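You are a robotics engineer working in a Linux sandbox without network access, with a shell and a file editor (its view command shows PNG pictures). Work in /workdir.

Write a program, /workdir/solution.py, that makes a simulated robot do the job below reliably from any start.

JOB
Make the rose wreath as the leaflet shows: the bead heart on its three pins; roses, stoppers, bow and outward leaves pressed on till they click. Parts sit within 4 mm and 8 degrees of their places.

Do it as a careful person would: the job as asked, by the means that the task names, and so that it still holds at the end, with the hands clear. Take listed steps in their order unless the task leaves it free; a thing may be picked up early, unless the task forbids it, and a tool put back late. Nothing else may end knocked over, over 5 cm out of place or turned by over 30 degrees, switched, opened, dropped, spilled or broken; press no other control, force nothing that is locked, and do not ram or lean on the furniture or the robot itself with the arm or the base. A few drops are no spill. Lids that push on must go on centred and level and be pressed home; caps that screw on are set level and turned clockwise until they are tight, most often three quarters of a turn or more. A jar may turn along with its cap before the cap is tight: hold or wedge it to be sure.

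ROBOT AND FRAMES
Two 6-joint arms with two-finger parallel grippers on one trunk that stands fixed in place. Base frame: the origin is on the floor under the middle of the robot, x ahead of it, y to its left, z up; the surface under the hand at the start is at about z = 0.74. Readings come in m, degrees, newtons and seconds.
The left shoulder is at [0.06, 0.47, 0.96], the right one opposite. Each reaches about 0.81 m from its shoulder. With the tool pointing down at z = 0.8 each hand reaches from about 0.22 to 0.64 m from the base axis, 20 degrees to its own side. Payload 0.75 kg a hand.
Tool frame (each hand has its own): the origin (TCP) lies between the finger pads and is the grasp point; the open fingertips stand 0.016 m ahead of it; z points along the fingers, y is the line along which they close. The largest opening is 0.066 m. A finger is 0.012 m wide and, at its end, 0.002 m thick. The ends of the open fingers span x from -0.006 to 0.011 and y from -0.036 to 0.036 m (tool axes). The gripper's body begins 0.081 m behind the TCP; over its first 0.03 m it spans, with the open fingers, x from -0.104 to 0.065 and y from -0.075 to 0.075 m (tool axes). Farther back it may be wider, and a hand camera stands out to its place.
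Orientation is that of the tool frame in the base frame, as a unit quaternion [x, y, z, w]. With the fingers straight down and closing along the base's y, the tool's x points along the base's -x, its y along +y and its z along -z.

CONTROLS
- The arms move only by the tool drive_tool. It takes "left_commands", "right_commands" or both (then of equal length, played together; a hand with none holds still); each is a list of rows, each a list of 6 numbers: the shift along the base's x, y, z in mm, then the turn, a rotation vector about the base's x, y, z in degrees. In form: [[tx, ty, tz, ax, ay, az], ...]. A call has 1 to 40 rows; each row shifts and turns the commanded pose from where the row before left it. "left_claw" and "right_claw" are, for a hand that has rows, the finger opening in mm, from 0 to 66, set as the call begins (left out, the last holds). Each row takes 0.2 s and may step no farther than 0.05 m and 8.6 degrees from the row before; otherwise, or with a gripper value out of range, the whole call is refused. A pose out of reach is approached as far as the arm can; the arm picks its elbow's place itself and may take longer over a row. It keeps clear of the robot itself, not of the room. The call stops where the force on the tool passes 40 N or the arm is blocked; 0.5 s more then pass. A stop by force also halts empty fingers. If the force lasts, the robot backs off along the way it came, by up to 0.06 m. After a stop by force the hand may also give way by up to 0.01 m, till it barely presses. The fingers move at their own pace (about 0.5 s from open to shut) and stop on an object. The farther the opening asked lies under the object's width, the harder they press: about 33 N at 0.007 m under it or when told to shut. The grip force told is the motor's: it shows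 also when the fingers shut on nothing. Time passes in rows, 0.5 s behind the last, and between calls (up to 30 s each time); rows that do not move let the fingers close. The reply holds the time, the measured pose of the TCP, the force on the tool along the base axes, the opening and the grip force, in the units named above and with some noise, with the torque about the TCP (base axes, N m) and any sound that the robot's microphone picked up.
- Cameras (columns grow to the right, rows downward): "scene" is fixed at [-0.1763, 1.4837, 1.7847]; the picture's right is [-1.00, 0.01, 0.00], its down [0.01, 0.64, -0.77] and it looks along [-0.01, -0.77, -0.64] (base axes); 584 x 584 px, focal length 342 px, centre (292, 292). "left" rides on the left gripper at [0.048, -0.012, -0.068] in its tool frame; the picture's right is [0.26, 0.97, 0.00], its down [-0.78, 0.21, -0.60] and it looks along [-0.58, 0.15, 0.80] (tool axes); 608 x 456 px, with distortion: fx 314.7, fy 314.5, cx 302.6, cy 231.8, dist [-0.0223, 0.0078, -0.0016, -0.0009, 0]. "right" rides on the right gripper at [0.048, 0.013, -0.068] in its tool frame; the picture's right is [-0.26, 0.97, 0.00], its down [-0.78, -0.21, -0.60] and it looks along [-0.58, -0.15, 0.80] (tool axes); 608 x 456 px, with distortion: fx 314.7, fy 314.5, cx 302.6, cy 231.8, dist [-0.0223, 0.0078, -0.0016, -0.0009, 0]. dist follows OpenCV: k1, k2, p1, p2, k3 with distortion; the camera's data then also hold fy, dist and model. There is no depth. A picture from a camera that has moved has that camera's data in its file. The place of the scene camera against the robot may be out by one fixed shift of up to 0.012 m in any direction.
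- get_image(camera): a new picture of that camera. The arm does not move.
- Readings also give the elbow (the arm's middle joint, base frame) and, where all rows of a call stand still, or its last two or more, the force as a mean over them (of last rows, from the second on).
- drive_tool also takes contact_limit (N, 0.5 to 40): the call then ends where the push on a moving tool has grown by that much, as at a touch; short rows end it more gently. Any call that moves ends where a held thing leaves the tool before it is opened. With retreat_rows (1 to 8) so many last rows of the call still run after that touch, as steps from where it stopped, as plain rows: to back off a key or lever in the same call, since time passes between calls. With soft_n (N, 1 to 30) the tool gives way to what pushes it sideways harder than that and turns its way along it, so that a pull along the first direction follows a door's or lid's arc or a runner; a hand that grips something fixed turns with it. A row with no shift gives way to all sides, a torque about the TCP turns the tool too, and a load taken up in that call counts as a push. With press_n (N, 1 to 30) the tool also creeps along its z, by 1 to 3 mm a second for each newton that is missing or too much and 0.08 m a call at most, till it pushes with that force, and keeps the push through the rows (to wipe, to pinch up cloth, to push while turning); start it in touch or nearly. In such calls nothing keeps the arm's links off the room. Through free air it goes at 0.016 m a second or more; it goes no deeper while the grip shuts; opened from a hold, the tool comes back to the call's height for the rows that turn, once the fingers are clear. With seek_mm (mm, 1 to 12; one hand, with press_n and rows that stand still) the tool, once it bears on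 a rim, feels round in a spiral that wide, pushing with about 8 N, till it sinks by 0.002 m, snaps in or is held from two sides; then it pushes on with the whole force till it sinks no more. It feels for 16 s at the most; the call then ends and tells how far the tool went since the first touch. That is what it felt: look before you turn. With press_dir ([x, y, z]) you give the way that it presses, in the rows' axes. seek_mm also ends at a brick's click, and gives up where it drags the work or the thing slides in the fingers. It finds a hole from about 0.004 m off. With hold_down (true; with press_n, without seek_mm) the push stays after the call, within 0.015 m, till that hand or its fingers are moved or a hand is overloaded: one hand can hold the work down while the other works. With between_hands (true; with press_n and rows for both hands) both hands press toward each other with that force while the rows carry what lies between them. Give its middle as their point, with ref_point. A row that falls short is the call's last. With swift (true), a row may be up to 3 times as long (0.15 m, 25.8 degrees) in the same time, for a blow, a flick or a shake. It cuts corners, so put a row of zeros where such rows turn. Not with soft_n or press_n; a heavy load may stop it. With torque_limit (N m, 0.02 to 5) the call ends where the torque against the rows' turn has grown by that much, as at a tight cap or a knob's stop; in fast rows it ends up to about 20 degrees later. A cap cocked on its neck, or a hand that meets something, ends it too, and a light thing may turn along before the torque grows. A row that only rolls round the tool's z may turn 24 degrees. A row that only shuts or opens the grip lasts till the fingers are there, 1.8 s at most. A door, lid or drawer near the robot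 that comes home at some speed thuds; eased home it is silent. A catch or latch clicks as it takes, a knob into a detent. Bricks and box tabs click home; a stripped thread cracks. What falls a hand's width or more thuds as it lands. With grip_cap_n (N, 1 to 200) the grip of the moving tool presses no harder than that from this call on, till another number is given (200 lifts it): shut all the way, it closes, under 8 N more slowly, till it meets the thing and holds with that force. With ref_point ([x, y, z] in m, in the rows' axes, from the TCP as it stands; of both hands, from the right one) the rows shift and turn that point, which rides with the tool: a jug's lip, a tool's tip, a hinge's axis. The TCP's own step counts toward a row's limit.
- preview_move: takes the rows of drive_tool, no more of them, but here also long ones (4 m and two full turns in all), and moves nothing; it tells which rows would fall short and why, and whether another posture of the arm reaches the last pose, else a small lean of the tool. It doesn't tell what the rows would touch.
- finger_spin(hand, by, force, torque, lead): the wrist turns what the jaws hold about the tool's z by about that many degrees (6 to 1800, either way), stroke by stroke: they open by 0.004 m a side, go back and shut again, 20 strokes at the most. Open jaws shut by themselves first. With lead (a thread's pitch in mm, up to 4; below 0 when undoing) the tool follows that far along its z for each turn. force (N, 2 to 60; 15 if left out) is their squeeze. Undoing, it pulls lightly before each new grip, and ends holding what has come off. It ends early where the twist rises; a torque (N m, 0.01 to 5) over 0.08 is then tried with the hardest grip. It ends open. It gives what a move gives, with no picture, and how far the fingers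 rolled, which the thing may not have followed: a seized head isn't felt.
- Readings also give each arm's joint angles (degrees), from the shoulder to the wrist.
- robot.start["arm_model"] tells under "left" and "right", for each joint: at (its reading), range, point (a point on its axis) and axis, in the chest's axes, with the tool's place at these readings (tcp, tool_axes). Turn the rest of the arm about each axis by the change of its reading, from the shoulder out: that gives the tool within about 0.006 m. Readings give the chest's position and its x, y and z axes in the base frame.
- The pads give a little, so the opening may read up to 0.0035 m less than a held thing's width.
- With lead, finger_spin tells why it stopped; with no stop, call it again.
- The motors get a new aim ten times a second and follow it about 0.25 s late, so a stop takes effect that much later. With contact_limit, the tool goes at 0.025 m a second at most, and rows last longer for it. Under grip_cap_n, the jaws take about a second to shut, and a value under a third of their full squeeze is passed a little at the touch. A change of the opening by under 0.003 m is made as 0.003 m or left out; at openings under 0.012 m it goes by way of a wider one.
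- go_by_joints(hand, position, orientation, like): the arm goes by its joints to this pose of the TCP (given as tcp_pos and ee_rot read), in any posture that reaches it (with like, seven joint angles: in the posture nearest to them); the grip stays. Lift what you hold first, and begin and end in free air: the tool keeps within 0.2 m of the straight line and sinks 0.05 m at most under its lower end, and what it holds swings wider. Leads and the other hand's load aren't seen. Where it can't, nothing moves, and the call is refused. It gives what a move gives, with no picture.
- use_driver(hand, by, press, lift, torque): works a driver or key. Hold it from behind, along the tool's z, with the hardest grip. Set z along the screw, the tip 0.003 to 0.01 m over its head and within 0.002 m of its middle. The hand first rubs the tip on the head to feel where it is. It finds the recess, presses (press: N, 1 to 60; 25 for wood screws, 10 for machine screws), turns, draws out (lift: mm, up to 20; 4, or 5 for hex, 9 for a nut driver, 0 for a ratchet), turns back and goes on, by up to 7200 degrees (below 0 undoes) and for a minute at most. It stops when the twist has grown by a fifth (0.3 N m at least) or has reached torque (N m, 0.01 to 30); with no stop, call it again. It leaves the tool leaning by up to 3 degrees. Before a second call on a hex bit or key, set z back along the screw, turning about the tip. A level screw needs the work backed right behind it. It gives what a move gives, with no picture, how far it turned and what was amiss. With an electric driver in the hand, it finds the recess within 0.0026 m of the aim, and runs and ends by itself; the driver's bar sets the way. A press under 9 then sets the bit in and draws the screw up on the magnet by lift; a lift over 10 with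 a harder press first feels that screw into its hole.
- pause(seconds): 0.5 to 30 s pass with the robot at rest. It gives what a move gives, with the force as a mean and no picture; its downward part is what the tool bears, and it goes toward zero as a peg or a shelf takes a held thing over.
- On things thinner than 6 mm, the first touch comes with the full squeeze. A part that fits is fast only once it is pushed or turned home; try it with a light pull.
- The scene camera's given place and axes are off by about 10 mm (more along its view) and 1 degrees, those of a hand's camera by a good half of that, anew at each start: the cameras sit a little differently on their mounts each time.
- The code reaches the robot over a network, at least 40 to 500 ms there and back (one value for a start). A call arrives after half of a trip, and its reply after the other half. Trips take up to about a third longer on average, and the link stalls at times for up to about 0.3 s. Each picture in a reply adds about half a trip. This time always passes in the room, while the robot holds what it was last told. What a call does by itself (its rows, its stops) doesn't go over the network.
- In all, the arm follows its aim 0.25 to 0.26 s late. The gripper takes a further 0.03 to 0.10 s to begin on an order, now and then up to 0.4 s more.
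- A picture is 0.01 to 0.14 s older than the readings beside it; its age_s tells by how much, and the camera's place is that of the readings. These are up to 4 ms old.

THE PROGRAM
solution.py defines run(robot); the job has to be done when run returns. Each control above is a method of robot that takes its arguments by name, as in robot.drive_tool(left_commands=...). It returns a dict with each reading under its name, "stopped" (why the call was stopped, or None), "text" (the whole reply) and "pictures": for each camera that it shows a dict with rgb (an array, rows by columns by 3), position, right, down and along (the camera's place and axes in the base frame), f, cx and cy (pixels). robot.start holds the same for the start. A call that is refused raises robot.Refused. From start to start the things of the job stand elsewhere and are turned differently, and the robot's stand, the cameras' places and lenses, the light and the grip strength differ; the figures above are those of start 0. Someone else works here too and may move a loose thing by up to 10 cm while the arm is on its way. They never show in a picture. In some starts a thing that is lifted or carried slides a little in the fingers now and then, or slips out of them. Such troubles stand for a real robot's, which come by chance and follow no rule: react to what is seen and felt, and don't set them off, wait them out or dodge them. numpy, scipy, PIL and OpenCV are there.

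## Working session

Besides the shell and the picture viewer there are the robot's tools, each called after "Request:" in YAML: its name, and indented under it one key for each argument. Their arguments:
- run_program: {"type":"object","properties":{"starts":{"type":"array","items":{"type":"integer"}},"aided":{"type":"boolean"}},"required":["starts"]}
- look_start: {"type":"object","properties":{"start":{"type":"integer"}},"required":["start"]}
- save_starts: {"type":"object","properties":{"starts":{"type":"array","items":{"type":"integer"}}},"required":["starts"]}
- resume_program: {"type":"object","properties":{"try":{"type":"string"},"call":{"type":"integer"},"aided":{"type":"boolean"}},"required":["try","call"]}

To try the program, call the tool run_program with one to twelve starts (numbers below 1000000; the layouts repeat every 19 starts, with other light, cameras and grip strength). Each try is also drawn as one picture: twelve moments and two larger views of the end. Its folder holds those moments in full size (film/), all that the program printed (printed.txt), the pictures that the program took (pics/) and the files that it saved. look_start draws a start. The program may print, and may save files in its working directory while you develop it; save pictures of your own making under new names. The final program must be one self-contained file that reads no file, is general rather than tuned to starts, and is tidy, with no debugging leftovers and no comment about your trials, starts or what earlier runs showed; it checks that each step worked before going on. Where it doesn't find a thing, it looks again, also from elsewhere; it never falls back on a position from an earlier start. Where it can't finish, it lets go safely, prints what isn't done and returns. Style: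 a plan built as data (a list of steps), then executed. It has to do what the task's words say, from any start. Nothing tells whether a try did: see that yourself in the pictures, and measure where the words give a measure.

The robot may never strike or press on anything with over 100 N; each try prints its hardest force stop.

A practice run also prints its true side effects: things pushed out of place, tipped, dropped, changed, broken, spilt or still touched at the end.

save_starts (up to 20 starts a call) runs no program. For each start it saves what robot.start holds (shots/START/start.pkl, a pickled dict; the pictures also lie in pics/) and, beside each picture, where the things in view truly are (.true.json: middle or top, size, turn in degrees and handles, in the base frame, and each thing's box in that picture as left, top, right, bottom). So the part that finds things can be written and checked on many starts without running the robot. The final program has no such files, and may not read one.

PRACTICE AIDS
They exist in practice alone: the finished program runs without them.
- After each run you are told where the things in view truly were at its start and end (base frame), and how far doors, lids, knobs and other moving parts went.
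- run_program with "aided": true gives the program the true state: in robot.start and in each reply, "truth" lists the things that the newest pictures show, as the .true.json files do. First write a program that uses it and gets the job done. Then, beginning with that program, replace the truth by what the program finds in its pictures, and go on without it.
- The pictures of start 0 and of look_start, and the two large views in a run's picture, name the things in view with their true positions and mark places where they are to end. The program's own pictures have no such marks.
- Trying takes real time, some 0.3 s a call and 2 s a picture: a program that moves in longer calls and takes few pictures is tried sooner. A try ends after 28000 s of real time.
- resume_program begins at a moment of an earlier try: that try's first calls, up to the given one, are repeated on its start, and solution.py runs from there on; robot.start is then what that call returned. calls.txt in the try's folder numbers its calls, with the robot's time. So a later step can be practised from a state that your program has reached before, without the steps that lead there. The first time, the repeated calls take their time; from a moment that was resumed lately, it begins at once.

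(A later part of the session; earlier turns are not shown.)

```bash
cd /workdir; cat src/d_calib.py src/e_shapes.py src/f_find.py
```

```text
# ---------------------------------------------------------------- the form and the calibration on it

def mirrored(*pairs):
    return [(x / 1000, s * y / 1000) for x, y in pairs for s in ((1, -1) if y else (1,))]


# The form's own frame: on the bench, x from the heart's tip toward its notch.
RED_PEGS = mirrored((30, 27))
CREAM_PEGS = mirrored((82, 36), (-61, 0))
PINK_PEGS = mirrored((78, 91), (27, 80), (-19, 28))
LEAF_PEGS = mirrored((140.7, 97.9), (39.3, 150.1))
BOW_PEG = (-0.126, 0.0)
PINS = mirrored((123, 0), (-46, 85))
PAD, RIM = 0.024, 0.023
ROSE_PEG_TOP, RIM_PEG_TOP, PIN_TOP = 0.044, 0.038, 0.041
GREEN_PEGS = ([(*p, PAD, ROSE_PEG_TOP) for p in RED_PEGS + CREAM_PEGS + PINK_PEGS]
              + [(*p, RIM, RIM_PEG_TOP) for p in LEAF_PEGS + [BOW_PEG]])
PEG_MIDDLES = np.array([(x, y, (foot + top) / 2 - 0.0006) for x, y, foot, top in GREEN_PEGS])
PEG_SHAPES = np.array([np.vstack([circle(0.0025, foot, 12), circle(0.0025, top - 0.0035, 12), circle(0.001, top, 12)])
                       + (x, y, 0) for x, y, foot, top in GREEN_PEGS])
ERROR_SPREAD = np.r_[[0.006] * 3, [0.008] * 3, 0.02, 0.008, 0.008, 0.05, 0.05, 0.05, [0.004] * 3, 0.003, 0.003, 0.001]


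def green_spots(view):
    """Small dark green spots on a lighter ground, as rows of column, row and area."""
    smooth = blur(view.rgb, 0.8)
    red = smooth[..., 0]
    ground = cv2.morphologyEx(red, cv2.MORPH_CLOSE, disc(23))
    count, labels, boxes, middles = cv2.connectedComponentsWithStats(((red < 0.62 * ground) & (ground > 45)).astype(np.uint8))
    spots = []
    for i in range(1, count):
        x, y, w, h, area = boxes[i]
        if not 12 < area < 1200 or max(w, h) > 75 or not view.inside(np.array([[x, y], [x + w, y + h]]), 1).all():
            continue
        own = labels[y:y + h, x:x + w] == i
        r, g, b = smooth[y:y + h, x:x + w][own].mean(0)
        if g > 0.85 * r and b < 0.9 * g and area > 0.8 * cv2.contourArea(hull(np.argwhere(own))):
            spots.append((*middles[i], area))
    return np.reshape(spots, (-1, 3))


def guess_form(view):
    """The form's pose by the pattern of its pegs, and how many of them agree."""
    spots = green_spots(view)
    found = view.on_plane(spots[:, :2], TABLE + PEG_MIDDLES[0, 2]) @ [1, 1j, 0] if len(spots) else []
    pegs = PEG_MIDDLES @ [1, 1j, 0]
    best, pose = 0, None
    first, second = np.array(list(itertools.permutations(range(11), 2))).T
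    for a, b in itertools.combinations(found, 2):
        if not 0.04 < abs(b - a) < 0.13:
            continue
        turns = (b - a) / (pegs[second] - pegs[first])
        for turn, i in zip(turns, first):
            if abs(abs(turn) - 1) < 0.12:
                placed = a + (pegs - pegs[i]) * turn
                score = np.exp(-(abs(placed[:, None] - found).min(1) / 0.007) ** 2).sum()
                if score > best:
                    origin = a - pegs[i] * turn
                    best, pose = score, level(origin.real, origin.imag, TABLE, np.angle(turn))
    return pose, best


def match_pegs(view, form, slack):
    """Note in the view which pegs it shows and where their middles are. Slack is in pixels. Returns their number."""
    blobs = green_spots(view)
    if len(blobs) < 3:
        return 0
    points, spots = apply(form, PEG_MIDDLES), blobs[:, :2]
    pixels = view.project(points)
    shifts = (spots[:, None] - pixels).reshape(-1, 2)
    shifts = np.vstack([shifts[norm(shifts, axis=1) < slack], [0, 0]])
    gaps = norm(pixels[None, :, None] + shifts[:, None, None] - spots, axis=3).min(2)
    pixels = pixels + shifts[np.exp(-(gaps / min(9, slack)) ** 2).sum(1).argmax()]
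    camera = view.camera
    for limit in (12, 7, 3):
        gaps = norm(pixels[:, None] - spots, axis=2)
        seen = np.flatnonzero(gaps.min(1) < min(limit, slack))
        own = gaps.argmin(1)[seen]
        if len(seen) < 3:
            return 0
        fit = least_squares(lambda v: np.r_[(view.project(points[seen], view.camera @ twist(v)) - spots[own]).ravel(),
                                            v / np.repeat([0.01, 0.05], 3)], np.zeros(6), loss="soft_l1")
        camera = view.camera @ twist(fit.x)
        pixels = view.project(points, camera)
    whole, middles = [], []
    for peg, spot in zip(seen, blobs[own]):
        m = cv2.moments(hull(view.project(apply(form, PEG_SHAPES[peg]), camera)))
        if 0.7 < spot[2] / m["m00"] < 1.45:
            whole.append(peg)
            middles.append(spot[:2] + pixels[peg] - np.array([m["m10"], m["m01"]]) / m["m00"])
    view.pegs, view.peg_pixels = np.array(whole, int), np.reshape(middles, (-1, 2))
    return len(whole)


def adjust(arms, views, form):
    """Fit both arms' errors and the form's pose to the pegs seen in the views. Returns that pose and the misfit."""
    def unpack(x):
        for i, arm in enumerate(arms):
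            arm.set_errors(x[3 + 18 * i:21 + 18 * i] * ERROR_SPREAD)
        for view in views:
            view.refresh()
        return form @ level(x[0] * 0.02, x[1] * 0.02, 0, x[2] * 0.1)

    def misfit(x):
        points = apply(unpack(x), PEG_MIDDLES)
        gaps = [(v.project(points[v.pegs]) - v.peg_pixels) / np.where(v.pegs < 11, 0.7, 1.5)[:, None] for v in views]
        return np.r_[np.concatenate(gaps).ravel(), x[:3] * 0.1, x[3:]]

    start = np.concatenate([np.zeros(3)] + [arm.errors / ERROR_SPREAD for arm in arms])
    fit = least_squares(misfit, start, loss="soft_l1", f_scale=1.5, ftol=1e-4)
    return unpack(fit.x), 0.7 * np.median(abs(fit.fun[:-len(start)]))
# ---------------------------------------------------------------- shapes
# A shape is a list of convex pieces, each given by its corners. A part's frame lies at the mouth of its socket.

def corners(text):
    """Lists of points from millimetres: points are parted by commas, lists by semicolons."""
    return [np.array([point.split() for point in piece.split(",")], float) / 1000 for piece in text.split(";")]


def lathe(*rings):
    return np.vstack([circle(radius / 1000, z / 1000, 16) for radius, z in rings])


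def both_sides(*pieces):
    return [piece * (1, side, 1) for piece in pieces for side in (1, -1)]


ROSE = [np.vstack([petal, (0, 0, 0.014)]) for petal in corners("""
    19.1 18.9 21.9, 12 24.1 23.1, 6.7 28.9 21.8, 3 29.7 23, -1.2 28.1 25.3, -6.5 22.6 26.4;
    17.1 -20.1 26.6, 22.8 -16.5 24, 25.7 -14.2 24.2, 27.7 -11.2 26.4, 27.9 -7.3 27.3, 25 -1.4 26.8;
    -2.3 -20.9 28.4, 4.4 -20.9 34.9, 10.2 -23.8 28.1, 13.9 -23.1 27.9, 19 -18.9 26.2, 18.8 -14 27.7;
    -23.2 -1 26.9, -21.5 -7.2 29.3, -19.5 -12.2 29.1, -21.2 -15.7 20.3, -18.7 -18.5 22.9, -12 -20.9 22.2;
    -6.1 24.7 29.9, -11.8 25.8 26.5, -16.4 24 24.7, -17.1 17.8 31, -21 13.6 26.9, -23.9 7.5 28.5;
    -20.1 14.8 27.1, -23.3 9.5 27.6, -24.4 5.4 30.7, -24.6 0.2 22.4, -22.3 -5.6 27.1, -20.9 -10.8 27.8;
    21.1 -10.6 32.8, 22.5 -8.9 33.8, 27 -0.8 29.6, 27.1 2.5 29.1, 25.3 5.7 29.4, 21.8 10.7 27.4;
    20.2 6 29.6, 22.2 9.7 27.8, 18.6 19.8 22.5, 17.4 18.4 27.1, 10.4 21.1 31.7, 6.8 21.6 30.6;
    -18.8 -14.7 27.2, -15.1 -21.1 29.3, -12.5 -23.5 31.4, -8.3 -24 32.1, -3.3 -22.5 33.4, 2.1 -20.6 32.2;
    -11.2 17.1 36.7, -16.6 17.1 32.2, -23.4 9.7 27.3, -24.8 3.1 30.9, -19.1 -1.2 33.5, -16.6 -6.6 32.6;
    -1.1 -17.8 35.5, 3.9 -21.4 33.6, 10.4 -22 32.8, 14.8 -16.9 36.8, 17.7 -11.7 36.5, 16.4 -6 35.8;
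    11.5 17.8 37.7, 6.4 20.4 33.2, -0.6 21.7 32.8, -9.2 25.5 28.5, -11.5 19.5 33.8, -12.4 13.1 34.8;
    15.3 0.9 37, 10.9 11.5 37, 0.3 15.9 37, -10.3 11.5 37, -15.8 0.7 37.8, -13.8 -9.5 38.7, 0.3 -14 36.9, 10.9 -9.7 37""")]
STOPPER = [lathe((9, 0), (9, 17), (6, 20))]
SPRIG = [lathe((8, 0), (8, 16.4), (5.1, 19))] + corners("""
    4.8 2.6 4.5, 8.3 13.6 6.4, 13.7 20.8 9.5, 22.1 25 8, 31 25.3 6, 41.6 22.8 5.6, 47.6 19.2 3, 45.1 13.6 5.6,
    37.9 6.2 8.9, 29.6 1.1 11.5, 21.5 -2.5 6.3, 13.3 -2.8 6;
    4.4 -2.8 4.4, 13.4 3.1 5.9, 21.7 3.9 6, 32.4 3.9 9, 40.2 -3.1 5.8, 45.8 -12.1 5.3, 47.6 -19.3 2.9, 41.3 -21.7 5.8,
    29.3 -21.4 9.5, 21.2 -19.4 8.1, 14.5 -16.1 6.6, 9 -11.1 4.2""")
BOW = [lathe((9, 0), (9, 16), (5, 20))] + both_sides(*corners("""
    4.5 6 6, -4.5 6 6, 13 41 3, -13 41 3, 13 41 12, -13 41 12;
    -5 -1.5 3, -3 6 3, -34 25 3, -42 10 3"""))
BEAD_LINE, = corners("""
    -103.6 0, -94.9 11.7, -84 22.2, -73.2 32.6, -62.4 42.9, -51.5 53.4, -40.6 63.8, -29.7 74.2, -18.8 84.7, -8 95,
    2.9 105.5, 14.2 115.5, 26.8 123.5, 40.9 128.5, 55.6 130.7, 70.6 129.6, 84.9 125.2, 98.1 118.1, 109.4 108.1,
    118.4 96.2, 124.8 82.7, 127.9 68, 127.9 53.1, 125 38.2, 118.7 24.5, 109.8 12.5, 102.4 0""")
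BEAD_MIDDLES = np.array([(x, y, 0.009) for x, y in np.vstack([BEAD_LINE, BEAD_LINE[-2:0:-1] * (1, -1)])])
BEAD = lathe(*[(7.2 * np.cos(a), 7.2 * np.sin(a)) for a in rad([-72, -36, 0, 36, 72])])
BEADS = [BEAD + middle for middle in BEAD_MIDDLES]
FORM_LINE, = corners("""
    -141 0, -136.1 7.2, -88.9 51.9, -43.5 96, 5.5 142.9, 15 151.4, 34.1 162.2, 59.8 168.4, 89.7 166.1, 117.9 154,
    138.9 134.8, 152.1 112.9, 159.1 85.8, 157.3 56.8, 150.4 40.1, 138.3 11, 133.7 0""")
FORM = both_sides(np.array([(x, y, z) for z in (0.0062, 0.0206) for x, y in FORM_LINE]))

# How a thing looks: its shape, the ranges of its tints, the mix of red, green and blue in which it stands out,
# the height of its widest level, and in how many turns it is looked for.
Look = namedtuple("Look", "pieces warm green mix plane turns")
LOOKS = {
    "red rose": Look(ROSE, (1.0, 9), (-9, -0.55), (1, -1, 0), 0.028, 1),
    "cream rose": Look(ROSE, (0.3, 0.95), (-0.03, 0.19), (1, 0, -1), 0.028, 1),
    "pink rose": Look(ROSE, (0.26, 1.05), (-0.3, -0.035), (1, -0.3, -0.7), 0.028, 1),
    "stopper": Look(STOPPER, (0.9, 9), (-9, -0.5), (1, -1, 0), 0.011, 1),
    "leaf sprig": Look(SPRIG, (0.38, 9), (0.2, 9), (-0.4, 1, -0.6), 0.008, 24),
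    "bow": Look(BOW, (0.45, 0.9), (-0.52, -0.27), (1, -1, 0), 0.007, 36),
    "bead heart": Look(BEADS, (0.2, 0.6), (-0.06, 0.09), (1, 0, -0.6), 0.009, 120),
    "form": Look(FORM, (0.28, 9), (-9, 9), (1, 0, -1), 0.018, 72),
}


# ---------------------------------------------------------------- finding things

CELL = 0.002
Fit = namedtuple("Fit", "pose quality seen")
ON_BENCH = np.array([0.01, 0.01, 1e-5, 1e-4, 1e-4, 0.3])


class Area:
    """A rectangle of the bench, as a grid of cells: rows along x, columns along y."""

    def __init__(self, low, high):
        self.low = np.array(low[:2], float)
        self.points = np.stack(np.meshgrid(*[np.arange(a, b, CELL) for a, b in zip(self.low, high)], indexing="ij"), -1)

    @classmethod
    def around(cls, pos, reach):
        return cls(pos[:2] - reach, pos[:2] + reach)

    def plan(self, views, images, height):
        """The images of the views laid on a level plane: their sum, and how many show each cell."""
        total, count = np.zeros((2, *self.points.shape[:2]), np.float32)
        for view, image in zip(views, images):
            eye = view.camera[:3, 3]
            reach = 1.6 * (eye[2] - TABLE - height)
            (i, k), (j, m) = self.cells([eye - reach, eye + reach])
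            if i < k and j < m:
                points = self.points[i:k + 1, j:m + 1]
                pixels = view.project(np.dstack([points, np.full(points.shape[:2], TABLE + height)]))
                seen = view.inside(pixels) & (sample(view.fingers, pixels) == 0) & (norm(points - eye[:2], axis=2) < reach)
                total[i:k + 1, j:m + 1] += sample(image, pixels) * seen
                count[i:k + 1, j:m + 1] += seen
        return total, count

    def cells(self, points):
        index = np.round((np.asarray(points)[..., :2] - self.low) / CELL).astype(int)
        return tuple(np.moveaxis(np.clip(index, 0, np.array(self.points.shape[:2]) - 1), -1, 0))


def footprint(pieces, yaw):
    half = int(max(norm(piece[:, :2], axis=1).max() for piece in pieces) / CELL) + 8
    mask = np.zeros((2 * half + 1,) * 2, np.uint8)
    for piece in pieces:
        cells = hull((piece @ rot_z(yaw).T)[:, 1::-1] / CELL + half)
        cv2.fillConvexPoly(mask, np.round(cells * 16).astype(np.int32), 1, shift=4)
    return mask


@functools.cache
def stencils(kind):
    """For each turn of a thing, weights that add up its footprint and take off a band around it."""
    look, result = LOOKS[kind], []
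    for yaw in np.arange(look.turns) * 2 * np.pi / look.turns:
        inner = footprint(look.pieces, yaw)
        band = cv2.dilate(inner, disc(13)) - cv2.dilate(inner, disc(3))
        result.append((yaw, (inner / inner.sum() - band / band.sum()).astype(np.float32)))
    return result


def best_matches(area, evidence, patterns, least):
    """Poses at which one of the patterns matches the evidence best, with their scores, the best first."""
    if evidence.max() <= 0:
        return []
    score, yaws = np.full(evidence.shape, -1.0, np.float32), np.zeros(evidence.shape)
    for yaw, pattern in patterns:
        match = cv2.filter2D(evidence.astype(np.float32), -1, pattern, borderType=cv2.BORDER_CONSTANT)
        yaws[match > score] = yaw
        score = np.maximum(score, match)
    peaks = np.argwhere((score > least) & (score == cv2.dilate(score, disc(15))))
    found = [(score[i, j], level(*area.points[i, j], TABLE, yaws[i, j])) for i, j in peaks]
    return sorted(found, key=lambda match: -match[0])


def spot(views, kind, area, least, lift=0.0):
    """Rough poses of upright things of this kind, by colour and footprint."""
    look = LOOKS[kind]
    total, count = area.plan(views, [view.tinted(look.warm, look.green) - 0.5 for view in views], look.plane + lift)
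    return [(score, raised(pose, lift)) for score, pose in best_matches(area, total / np.maximum(count, 1), stencils(kind), least)]


class Sight:
    """A shape as one view shows it. It finds the edges of the picture next to the shape's outline."""

    def __init__(self, view, pieces, mix, hidden=0, weight=1.0):
        self.view, self.pieces, self.weight = view, pieces, weight
        self.image = blur(view.rgb @ np.float32(mix), 0.7)
        self.hidden = view.fingers | hidden

    def outline(self, pose):
        """Points of the outline that are in sight, their pixels and normals, and their share of the whole."""
        view, points, normals = self.view, [], []
        mask = np.zeros(self.image.shape, np.uint8)
        for piece in self.pieces:
            pixels = view.project(apply(pose, piece))
            a = cv2.convexHull(pixels.astype(np.float32), returnPoints=False)[:, 0]
            b = np.roll(a, -1)
            cv2.fillConvexPoly(mask, np.round(pixels[a] * 16).astype(np.int32), 1, shift=4)
            edges = pixels[b] - pixels[a]
            lengths = norm(edges, axis=1)
            ends = np.cumsum(lengths)
            along = np.arange(1.5, ends[-1], max(3, ends[-1] / 400))
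            i = np.searchsorted(ends, along)
            share = ((ends[i] - along) / lengths[i])[:, None]
            points.append(piece[a[i]] * share + piece[b[i]] * (1 - share))
            normals.append(edges[i, ::-1] * (1, -1) / lengths[i, None])
        points, normals = apply(pose, np.vstack(points)), np.vstack(normals)
        pixels = view.project(points)
        framed = view.inside(pixels, 6)
        outer = ~framed | (sample(mask, pixels + 2.2 * normals) == 0)
        seen = outer & framed & (sample(self.hidden, pixels + 3 * normals) + sample(self.hidden, pixels - 3 * normals) == 0)
        return points[seen], pixels[seen], normals[seen], seen.sum() / max(outer.sum(), 1)

    def gaps(self, pixels, normals, reach):
        """How far outward the picture's edge lies from each pixel, and whether there is one within reach."""
        steps = np.arange(-reach - 2, reach + 2.1, 0.5)
        profile = sample(self.image, pixels[:, None] + steps[:, None] * normals[:, None])
        fall, steps = profile[:, :-4] - profile[:, 4:], steps[2:-2]
        best = (fall * np.exp(-0.5 * (steps / reach) ** 2)).argmax(1)
        top = fall[np.arange(len(fall)), best]
        weights = np.clip(fall - 0.5 * top[:, None], 0, None) * (abs(steps - steps[best, None]) <= 2.5)
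        return weights @ steps / (weights.sum(1) + 1e-9), (top > 3.5) & (abs(steps[best]) < reach)


def fit(sights, pose, spread=ON_BENCH, reaches=(12, 8, 5, 3, 3), pivot=None):
    """Move a pose till the outlines lie on the pictures' edges.

    Spread tells how far it is likely to be off along and about the axes of the pivot (its own frame if none)."""
    pivot = pose if pivot is None else pivot
    rest, x = inv(pivot) @ pose, np.zeros(6)
    for reach in reaches:
        rows, misses, hits, shares = [np.eye(6)], [-x], [], []
        for sight in sights:
            points, pixels, normals, share = sight.outline(pose)
            gaps, found = sight.gaps(pixels, normals, reach)
            slopes = np.stack([((sight.view.project(points + d * 1e-5) - pixels) * normals).sum(1) * 1e5
                               for d in pivot[:3, :3].T], 1)
            levers = (points - pivot[:3, 3]) @ pivot[:3, :3] - x[:3] * spread[:3]
            weights = found * sight.weight / 2 / np.hypot(1, gaps / (0.25 * reach + 0.3))
            rows.append(np.c_[slopes, np.cross(levers, slopes)] * spread * weights[:, None])
            misses.append(gaps * weights)
            hits.append(found * np.exp(-0.5 * (gaps / 1.6) ** 2))
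            shares.append(share)
        x = x + np.linalg.lstsq(np.vstack(rows), np.concatenate(misses), rcond=None)[0]
        pose = pivot @ twist(x * spread) @ rest
    hits = np.concatenate(hits)
    return Fit(pose, hits.sum() / (len(hits) + 2), max(shares))


def fit_turned(sights, pose, spread=ON_BENCH):
    """Like fit, for a shape whose turn about its axis is unknown."""
    pose = fit(sights, pose, spread * (1, 1, 1, 1, 1, 1e-3), (16, 12, 12)).pose
    tries = [fit(sights, pose @ level(0, 0, 0, yaw), spread, (8, 4)) for yaw in rad(np.arange(0, 360, 18))]
    tries.sort(key=lambda result: -result.quality)
    return max((fit(sights, result.pose, spread, (6, 4, 3)) for result in tries[:3]), key=lambda result: result.quality)


def texture(view):
    grey = np.log(blur(view.rgb.sum(2), 1.0) + 20)
    detail = grey - blur(grey, 5)
    return np.clip(128 + 50 * detail / np.sqrt(blur(detail ** 2, 7) + 0.02 ** 2), 0, 255).astype(np.uint8)


def follow_texture(before, pieces, grip, now, spread, pivot):
    """Where a held part is in the tool's frame now, by how its markings have moved since the view before."""
    mask = cv2.erode(before.cover(pieces, before.tool @ grip) & (1 - before.fingers), disc(15))
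    images = texture(before), texture(now)
    old = cv2.goodFeaturesToTrack(images[0], 90, 0.02, 7, mask=mask, blockSize=7)
    if old is None or len(old) < 12:
        return Fit(grip, 0.0, 0.0)
    new, found, _ = cv2.calcOpticalFlowPyrLK(*images, old, None, winSize=(19, 19), maxLevel=2)
    to_part = inv(before.tool @ grip)
    eye, rays = apply(to_part, before.camera[:3, 3]), before.rays(old[:, 0]) @ to_part[:3, :3].T
    faces = ConvexHull(np.vstack(pieces)).equations
    slopes = rays @ faces[:, :3].T
    depths = np.where(slopes < 0, -(faces[:, :3] @ eye + faces[:, 3]) / np.minimum(slopes, -1e-9), 0).max(1) + 0.002
    points = apply(inv(pivot) @ grip, eye + rays * depths[:, None])

    def misses(x):
        return (now.project(apply(now.tool @ pivot @ twist(x * spread), points)) - new[:, 0]) * found

    x = np.zeros(6)
    for scale in (6.0, 1.0):
        x = least_squares(lambda x: np.r_[misses(x).ravel() / 1.5, x], x, loss="cauchy", f_scale=scale).x
    return Fit(pivot @ twist(x * spread) @ inv(pivot) @ grip, np.mean((norm(misses(x), axis=1) < 1.5) & (found[:, 0] > 0)), 1.0)
```

```bash
cd /workdir; cat src/g_room.py src/h_bench.py
```

```text
# ---------------------------------------------------------------- room for the hand, and ways to hold a part

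BENCH = Area((0.1, -0.62), (0.86, 0.8))
PINCH = np.array([0.0025, 0, 0.010])
HOVER = 0.055
LEAFLET_WIDTH, LEAFLET_HEIGHT, LEAFLET_LEAN = 0.42, 0.27, rad(30)
FORM_POSTS = [(x, y, radius, 0.018) for radius, places in [
    (0.091, mirrored((70, 77))), (0.075, mirrored((15, 45))), (0.07, mirrored((-40, 0))), (0.039, mirrored((-88, 0))),
    (0.017, mirrored((-122, 0)))] for x, y in places]

# How a part is handled: its bulk as upright posts (x, y, radius, top), the width and height of the place where it
# is pinched, the opening to come down with, and the hand's best heading against the part (none if it is round).
Grasp = namedtuple("Grasp", "posts width height opening heading")
ROSE_GRASP = Grasp([(0, 0, 0.0225, 0.04)], 0.044, 0.026, 0.06, None)
GRASPS = {
    "red rose": ROSE_GRASP, "cream rose": ROSE_GRASP, "pink rose": ROSE_GRASP,
    "stopper": Grasp([(0, 0, 0.009, 0.02)], 0.018, 0.012, 0.036, None),
    "leaf sprig": Grasp([(0, 0, 0.008, 0.019)] + [(x, y, 0.013, 0.011) for x, y in mirrored((20, 10), (35, 12))],
                        0.016, 0.012, 0.034, 0),
    "bow": Grasp([(0, 0, 0.009, 0.02)] + [(x, y, 0.013, 0.012) for x, y in mirrored((0, 18), (0, 32), (-28, 13))],
                 0.018, 0.013, 0.034, 90),
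    "bead heart": Grasp([(x, y, 0.0075, 0.015) for x, y, _ in BEAD_MIDDLES], 0.015, 0.009, 0.034, None),
}


def box(xs, ys, zs):
    return np.array(list(itertools.product(xs, ys, zs))) / 1000


@functools.cache
def hand_points(side, opening):
    """Points on the outside of a hand, in the tool's frame."""
    tip, root = FINGER[:4], FINGER[4:8]
    levels = [tip + (root - tip) * share for share in (0, 0.08, 0.18, 0.27, 0.36, 0.46, 0.58, 0.75, 1)]
    finger = np.vstack(levels + [(level[1] + level[3]) / 2 for level in levels]) + (0, opening / 2, 0)
    lens = 13 if side == "right" else -13
    return np.vstack([finger, finger * (1, -1, 1), box((-28, 0, 28), (-75, -50, -25, 0, 25, 50, 75), (-81,)),
                      box((-30, 30), (-75, 0, 75), (-125,)), box((35, 65), (lens - 18, lens, lens + 18), (-68, -100)),
                      box((-104, -80, -55), (-30, 0, 30), (-95, -150))])


def posts_at(posts, pose):
    return [(*apply(pose, (x, y, 0))[:2], radius, pose[2, 3] - TABLE + top) for x, y, radius, top in posts]


class Obstacles:
    """Upright posts and the leaning leaflet. For each level it holds the distance to the nearest post."""

    STEP, LEVELS, FAR = 0.004, 20, 0.04

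    def __init__(self, posts, leaflet):
        self.leaflet = leaflet
        self.field = np.full((self.LEVELS, *BENCH.points.shape[:2]), self.FAR, np.float32)
        for x, y, radius, top in posts:
            (i, k), (j, m) = BENCH.cells(np.array([x, y]) + np.array([[-1], [1]]) * (radius + self.FAR))
            gap = norm(BENCH.points[i:k, j:m] - (x, y), axis=2) - radius
            own = self.field[:min(int(top / self.STEP) + 1, self.LEVELS - 1), i:k, j:m]
            np.minimum(own, gap, out=own)

    def clearance(self, poses, points):
        """For each pose, the least distance of these points of it from any obstacle."""
        x, y, z = np.moveaxis(poses[..., :3, :3] @ points.T + poses[..., :3, 3:], -2, 0)
        levels = np.clip(np.floor((z - TABLE) / self.STEP - 0.25), 0, self.LEVELS - 1)
        gaps = map_coordinates(self.field, [levels, (x - BENCH.low[0]) / CELL, (y - BENCH.low[1]) / CELL], order=1, mode="nearest")
        gaps = np.minimum(gaps, 3 * (z - TABLE))
        if self.leaflet is not None:
            x, y, z = np.moveaxis(apply(inv(self.leaflet), np.stack([x, y, z], -1)), -1, 0)
            ahead = z * np.sin(LEAFLET_LEAN) - x * np.cos(LEAFLET_LEAN)
            gaps = np.minimum(gaps, np.max([ahead, abs(y) - LEAFLET_WIDTH / 2, z - LEAFLET_HEIGHT], 0) - 0.006)
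        return gaps.min(-1)


def pinching(point, heading, lean):
    return tool_pose(point, heading, lean) @ frame(pos=-PINCH)


@functools.cache
def holds(kind):
    """The tool's poses in the part's frame by which it may be held, and what speaks against each."""
    grasp, ways = GRASPS[kind], []
    if kind == "bead heart":
        for before, (x, y, _), after in zip(np.roll(BEAD_MIDDLES, 1, 0), BEAD_MIDDLES, np.roll(BEAD_MIDDLES, -1, 0)):
            along = (after - before) / norm(after - before)
            lever = abs((BEAD_MIDDLES.mean(0) - (x, y, 0)) @ along)
            if lever < 0.035 and norm(after - before) > 0.028:
                ways += [(pinching((x, y, grasp.height), np.arctan2(way * along[1], way * along[0]), rad(lean)),
                          (lever / 0.02) ** 2 + (lean / 15) ** 2) for way in (1, -1) for lean in (-10, 0, 10)]
    else:
        for heading in [0] if is_round(kind) else range(0, 360, 15):
            askew = 0 if is_round(kind) else abs((heading - grasp.heading + 90) % 180 - 90)
            ways += [(pinching((0, 0, grasp.height + 0.0025 * (askew > 20)), rad(heading), rad(lean)),
                      ((lean - 4) / 18) ** 2 + min(askew / 15, 2.5) ** 2) for lean in (-25, -10, 0, 8, 16, 24, 32, 40, 47)]
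    return np.array([pose for pose, _ in ways]), np.array([cost for _, cost in ways])


def is_round(kind):
    return GRASPS[kind].heading is None and kind != "bead heart"


def turns(count):
    return np.array([level(0, 0, 0, yaw) for yaw in np.arange(count) * 2 * np.pi / count])


def effort(arm, tools, opening, obstacles):
    """What speaks against working at each of these tool poses: joints near their ends, a twisted forearm, little room."""
    margin = np.minimum(arm.margin(tools), arm.margin(frame(pos=(0, 0, HOVER)) @ tools))
    cost = (arm.joints_for(tools)[..., 3] / rad(22)) ** 2 + 3 * np.clip(1 - margin / rad(18), 0, 1) ** 2
    cost[(margin < rad(3)) | (cost > 9)] = np.inf
    able = np.isfinite(cost)
    if able.any():
        gaps = np.concatenate([obstacles.clearance(some, hand_points(arm.side, opening))
                               for some in np.array_split(tools[able], able.sum() // 2000 + 1)])
        cost[able] += np.where(gaps > -0.003, (np.clip(0.007 - gaps, 0, 1) / 0.003) ** 2, np.inf)
    return cost


# ---------------------------------------------------------------- what stands on the bench

STOCK = {"red rose": 2, "cream rose": 3, "pink rose": 6, "bead heart": 1, "leaf sprig": 4, "bow": 1, "stopper": 3}
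CALIBRATION_VIEWS = [(0, 0, 0.26, 0), (50, -5, 0.24, 0), (90, 0, 0.28, 0), (25, 22, 0.2, 0.05), (0, 35, 0.2, 0),
                     (-25, 22, 0.2, -0.05), (-90, 0, 0.28, 0), (-50, -5, 0.24, 0), (0, -20, 0.22, 0), (20, 5, 0.18, -0.05)]
SURVEY_VIEWS = {"right": [(0.45, -0.13, 5), (0.45, -0.36, 5), (0.23, -0.36, 0), (0.23, -0.12, 0)],
                "left": [(0.46, 0.2, 5), (0.48, 0.5, 5), (0.23, 0.5, 0), (0.23, 0.22, 0)]}
SAFE_HEIGHT = TABLE + 0.105


class Part:
    def __init__(self, kind, pose):
        self.kind, self.pose, self.look, self.grasp = kind, pose, LOOKS[kind], GRASPS[kind]
        self.slot = None

    @property
    def middle(self):
        return apply(self.pose, np.mean(self.grasp.posts, 0)[:3] * (1, 1, 0))


class Bench:
    """The two arms and what their cameras have found."""

    def __init__(self, robot):
        self.robot = robot
        self.arms = [Arm(robot, side) for side in HANDS]
        self.form, self.leaflet, self.parts, self.clutter, self.bare = None, None, [], [], None
        self.busy = set(self.arms)

    # -- moving about

    def obstacles(self, without=None):
        posts = list(self.clutter)
        if self.form is not None:
            posts += posts_at(FORM_POSTS + [(x, y, 0.0025, top) for x, y, _, top in GREEN_PEGS]
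                              + [(x, y, 0.002, PIN_TOP) for x, y in PINS], self.form)
        for part in self.parts:
            if part is not without:
                posts += posts_at(part.grasp.posts, part.pose if part.slot is None else self.form @ part.slot)
        return Obstacles(posts, self.leaflet)

    def travel(self, arm, pose, hang=0.02, **options):
        """Take the tool up, across and down to a pose. Hang is how far a load reaches below the tool."""
        for other in self.busy - {arm}:
            self.park(other)
        self.busy.add(arm)
        here, lowest = arm.pose, SAFE_HEIGHT + hang - 0.02
        first, last = (raised(m, max(0, lowest - m[2, 3])) for m in (here, pose))
        if norm(pose[:2, 3] - here[:2, 3]) < 0.012 and norm(turn_between(here, pose)) < rad(12):
            path = arm.line(here, pose, 0.02)
        else:
            path = arm.line(here, first, 0.03) + self.crossing(arm, first, last) + arm.line(last, pose, 0.025)
        if arm.follow(path, **options):
            raise Trouble(f"the {arm.side} arm was stopped on its way")

    def crossing(self, arm, first, last):
        """A swing from one pose to another, drawn in toward the shoulder where the leaflet is in the way."""
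        q0, q1 = arm.joints_for(first), arm.joints_for(last)
        n = int(max(norm(last[:3, 3] - first[:3, 3]) / 0.035, abs(q1 - q0).max() / rad(8))) + 1
        obstacles, shares = Obstacles([], self.leaflet), np.arange(1, n + 1) / n
        for inward in (0, 0.04, 0.08, 0.12):
            poses = np.array([arm.pose_at(q0 + (q1 - q0) * t) for t in shares])
            poses[:, 2, 3] = first[2, 3] + (last[2, 3] - first[2, 3]) * shares
            outward = poses[:, :2, 3] - arm.shoulder[:2]
            poses[:, :2, 3] -= outward / norm(outward, axis=1)[:, None] * (inward * np.sin(np.pi * shares))[:, None]
            if n < 3 or obstacles.clearance(poses[:-1], hand_points(arm.side, 0.066)).min() > 0.008:
                break
        return list(arm.joints_for(poses))

    def park(self, arm):
        side = np.sign(arm.shoulder[1])
        self.busy = {arm}
        self.travel(arm, tool_pose((0.3, 0.42 * side, 0.98), rad(-12) * side, 0))
        self.busy = set()

    def view_from(self, arm, point, turn=0, lean=0, distance=0.24, aside=0):
        """Take a picture of a point from about this far; turn and lean are in degrees. None if out of reach."""
        pose = tool_pose((0, 0, 0), arm.bearing(point) + rad(turn), rad(lean))
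        camera = pose @ arm.mount
        pose[:3, 3] = point + pose[:3, 1] * aside - camera[:3, :3] @ (0, -0.22, 0.975) * distance - camera[:3, 3]
        pose[2, 3] = max(pose[2, 3], SAFE_HEIGHT)
        obstacles = Obstacles([], self.leaflet)
        for back in np.arange(0, 0.25, 0.01):
            there = shifted(pose, rot_z(arm.bearing(point)) @ (-back, 0, 0))
            if arm.margin(there) > 0.1 and obstacles.clearance(there, hand_points(arm.side, 0.066)) > 0.01:
                self.travel(arm, there, rest=3, claw=0.066)
                return arm.look()
        return None

    # -- the form

    def find_form(self, views):
        matches = spot(views, "form", BENCH, 0.3)
        fits = [fit([Sight(view, FORM, LOOKS["form"].mix) for view in views], pose, reaches=(16, 12, 8)) for _, pose in matches[:1]]
        return fits[0].pose if fits else None

    def calibrate(self):
        """Look at the form's pegs from many sides, to learn how each arm and its camera truly stand."""
        guesses = [guess_form(View(arm, self.robot.start["pictures"][arm.side])) for arm in self.arms]
        for arm, (x, y, lean) in [(arm, place) for arm in self.arms for place in SURVEY_VIEWS[arm.side][::-1]]:
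            if max(score for _, score in guesses) >= 6:
                break
            self.travel(arm, tool_pose((x, y / 2, 1.03), 0, rad(lean)), rest=3)
            guesses.append(guess_form(arm.look()))
        form, score = max(guesses, key=lambda guess: guess[1])
        say("form guess", score, len(guesses))  #dbg
        if score < 4:
            raise Trouble("the heart form was not found")
        views = []
        for arm in self.arms:
            for number, way in enumerate(CALIBRATION_VIEWS):
                view = self.view_from(arm, apply(form, (0.02, 0, 0.03)), *way)
                if view is not None and match_pegs(view, form, 70) >= 6:
                    views.append(view)
                if views and number in (0, 2, len(CALIBRATION_VIEWS) - 1):
                    form, misfit = adjust(self.arms, views, form)
            say("calib", arm.side, len(views), misfit, arm.errors[:3] * 1e3, np.degrees(arm.errors[3:12]))  #dbg
            if sum(view.arm is arm for view in views) < 4 or misfit > 0.6:
                raise Trouble(f"the {arm.side} camera could not be calibrated")
        self.form = form
        note("calib", errors=[a.errors for a in self.arms], form=form)  #dbg

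    def cover(self, view, without=None):
        """Mask of what the known parts cover in a view."""
        mask = np.zeros_like(view.fingers)
        for part in self.parts:
            if part is not without:
                mask |= view.cover(part.look.pieces, part.pose if part.slot is None else self.form @ part.slot)
        return cv2.dilate(mask, disc(5))

    def locate_form(self, view, slot, hidden=0, without=None):
        """Take up the form's place anew, from its outline and its free pegs, above all the one at this slot."""
        hidden = self.cover(view, without) | hidden
        taken = [part.slot[:2, 3] for part in self.parts if part.slot is not None]
        free = [peg for peg, middle in zip(PEG_SHAPES, PEG_MIDDLES) if all(norm(middle[:2] - spot) > 0.005 for spot in taken)]
        own = [peg for peg in free if norm(peg.mean(0)[:2] - slot[:2, 3]) < 0.005]
        outline = Sight(view, FORM, LOOKS["form"].mix, hidden, 0.3)
        pegs = [Sight(view, some, (-1, 0, 0), hidden, weight) for some, weight in ((free, 1), (own, 2)) if some]
        spread = np.array([0.003, 0.003, 1e-5, 1e-4, 1e-4, 0.01])
        rough = fit([outline], self.form, spread, (20, 12), self.form @ slot)
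        result = fit([outline] + pegs, rough.pose, spread, (8, 5, 3, 3), rough.pose @ slot)
        say("   form", (result.pose @ slot - self.form @ slot)[:2, 3] * 1e3, np.degrees(yaw_of(result.pose)), "rough", (rough.pose @ slot - self.form @ slot)[:2, 3] * 1e3, "q", result.quality, [round(fit([s], result.pose, spread * 1e-3, (3,)).seen, 2) for s in [outline] + pegs])  #dbg
        if result.quality > 0.45:
            self.form = result.pose
        return result.quality > 0.45

    # -- the loose parts

    def survey(self):
        """Look over the whole bench, and list the loose parts and whatever else is in the way."""
        views = []
        for arm in self.arms[::-1]:
            for x, y, lean in SURVEY_VIEWS[arm.side]:
                self.travel(arm, tool_pose((x, y, 1.03), rad(-12) * np.sign(y), rad(lean)), rest=3, claw=0.066)
                note("survey")  #dbg
                views.append(arm.look())
        self.parts = [part for part in self.parts if part.slot is not None]
        for kind, count in STOCK.items():
            for part in self.candidates(views, kind, BENCH, 0.68):
                if sum(other.kind == kind for other in self.parts) < count and self.is_new(part):
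                    self.parts.append(part)
        self.map_clutter(views)
        say("survey", {k: [(p.pose[:2, 3] * 1e3).round().tolist() for p in self.parts if p.kind == k and p.slot is None] for k in STOCK}, self.leaflet[:2, 3], len(self.clutter))  #dbg

    def is_new(self, part, without=None):
        return all(norm(part.middle - other.middle) > 0.022 + 0.012 * ("rose" in other.kind) for other in self.parts
                   if other is not without and other.slot is None and (other.kind == "bead heart") == (part.kind == "bead heart"))

    def candidates(self, views, kind, area, least):
        """Upright parts of a kind that stand free of the form, the likeliest first."""
        look, found = LOOKS[kind], []
        for group in [views] if kind == "bead heart" else [[view] for view in views]:
            matches = spot(group, kind, area, least * (0.7 if kind == "bead heart" else 1))
            sights = [Sight(view, look.pieces, look.mix) for view in group] if matches else []
            for score, pose in matches:
                if look.turns > 1:
                    pose, quality, _ = fit(sights, pose, reaches=(12, 6, 4))
                    score *= quality
                if score > 0.6 * least and cv2.pointPolygonTest(hull(np.vstack(FORM)[:, :2] * 0.93), apply(inv(self.form), pose[:3, 3])[:2], False) < 0:
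                    found.append((score, Part(kind, pose)))
        return [part for _, part in sorted(found, key=lambda match: -match[0])]

    def map_clutter(self, views):
        """Map the bare mat. The leaflet is told by its long front edge; other unknown things count as obstacles."""
        mats = [view.tinted((-9, 0.14), (-0.08, 0.3)) for view in views]
        total, count = BENCH.plan(views, mats, 0)
        self.bare = cv2.morphologyEx((total > 0.5).astype(np.uint8), cv2.MORPH_OPEN, disc(3))
        strip, patterns = box((0, 24), (-500 * LEAFLET_WIDTH, 500 * LEAFLET_WIDTH), (0,)), []
        for yaw in rad(np.arange(-24, 25, 2)):
            inner = footprint([strip], yaw)
            band = cv2.dilate(inner | footprint([strip - (0.024, 0, 0)], yaw), np.ones((1, 17))) - inner
            patterns.append((yaw, (inner / inner.sum() - band / band.sum()).astype(np.float32)))
        matches = best_matches(BENCH, (0.5 - self.bare) * (count > 0), patterns, 0.5)
        self.leaflet = next((pose for _, pose in matches if self.form[0, 3] < pose[0, 3] < BENCH.points[-1, 0, 0] - 0.1), None)
        known = [cv2.dilate(self.cover(view) | view.cover(FORM, self.form), disc(13)) for view in views]
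        strange = BENCH.plan(views, [(1 - mat) * (1 - mask) for mat, mask in zip(mats, known)], 0)[0]
        ground = cv2.morphologyEx(1 - self.bare, cv2.MORPH_OPEN, np.ones((65, 65)))
        clutter = cv2.erode(((strange > count - 0.5) & (count > 0) & (ground == 0)).astype(np.uint8), disc(5))
        self.clutter = [(x, y, 0.007, 0.05) for x, y in BENCH.points[::4, ::4][clutter[::4, ::4] > 0]]
```

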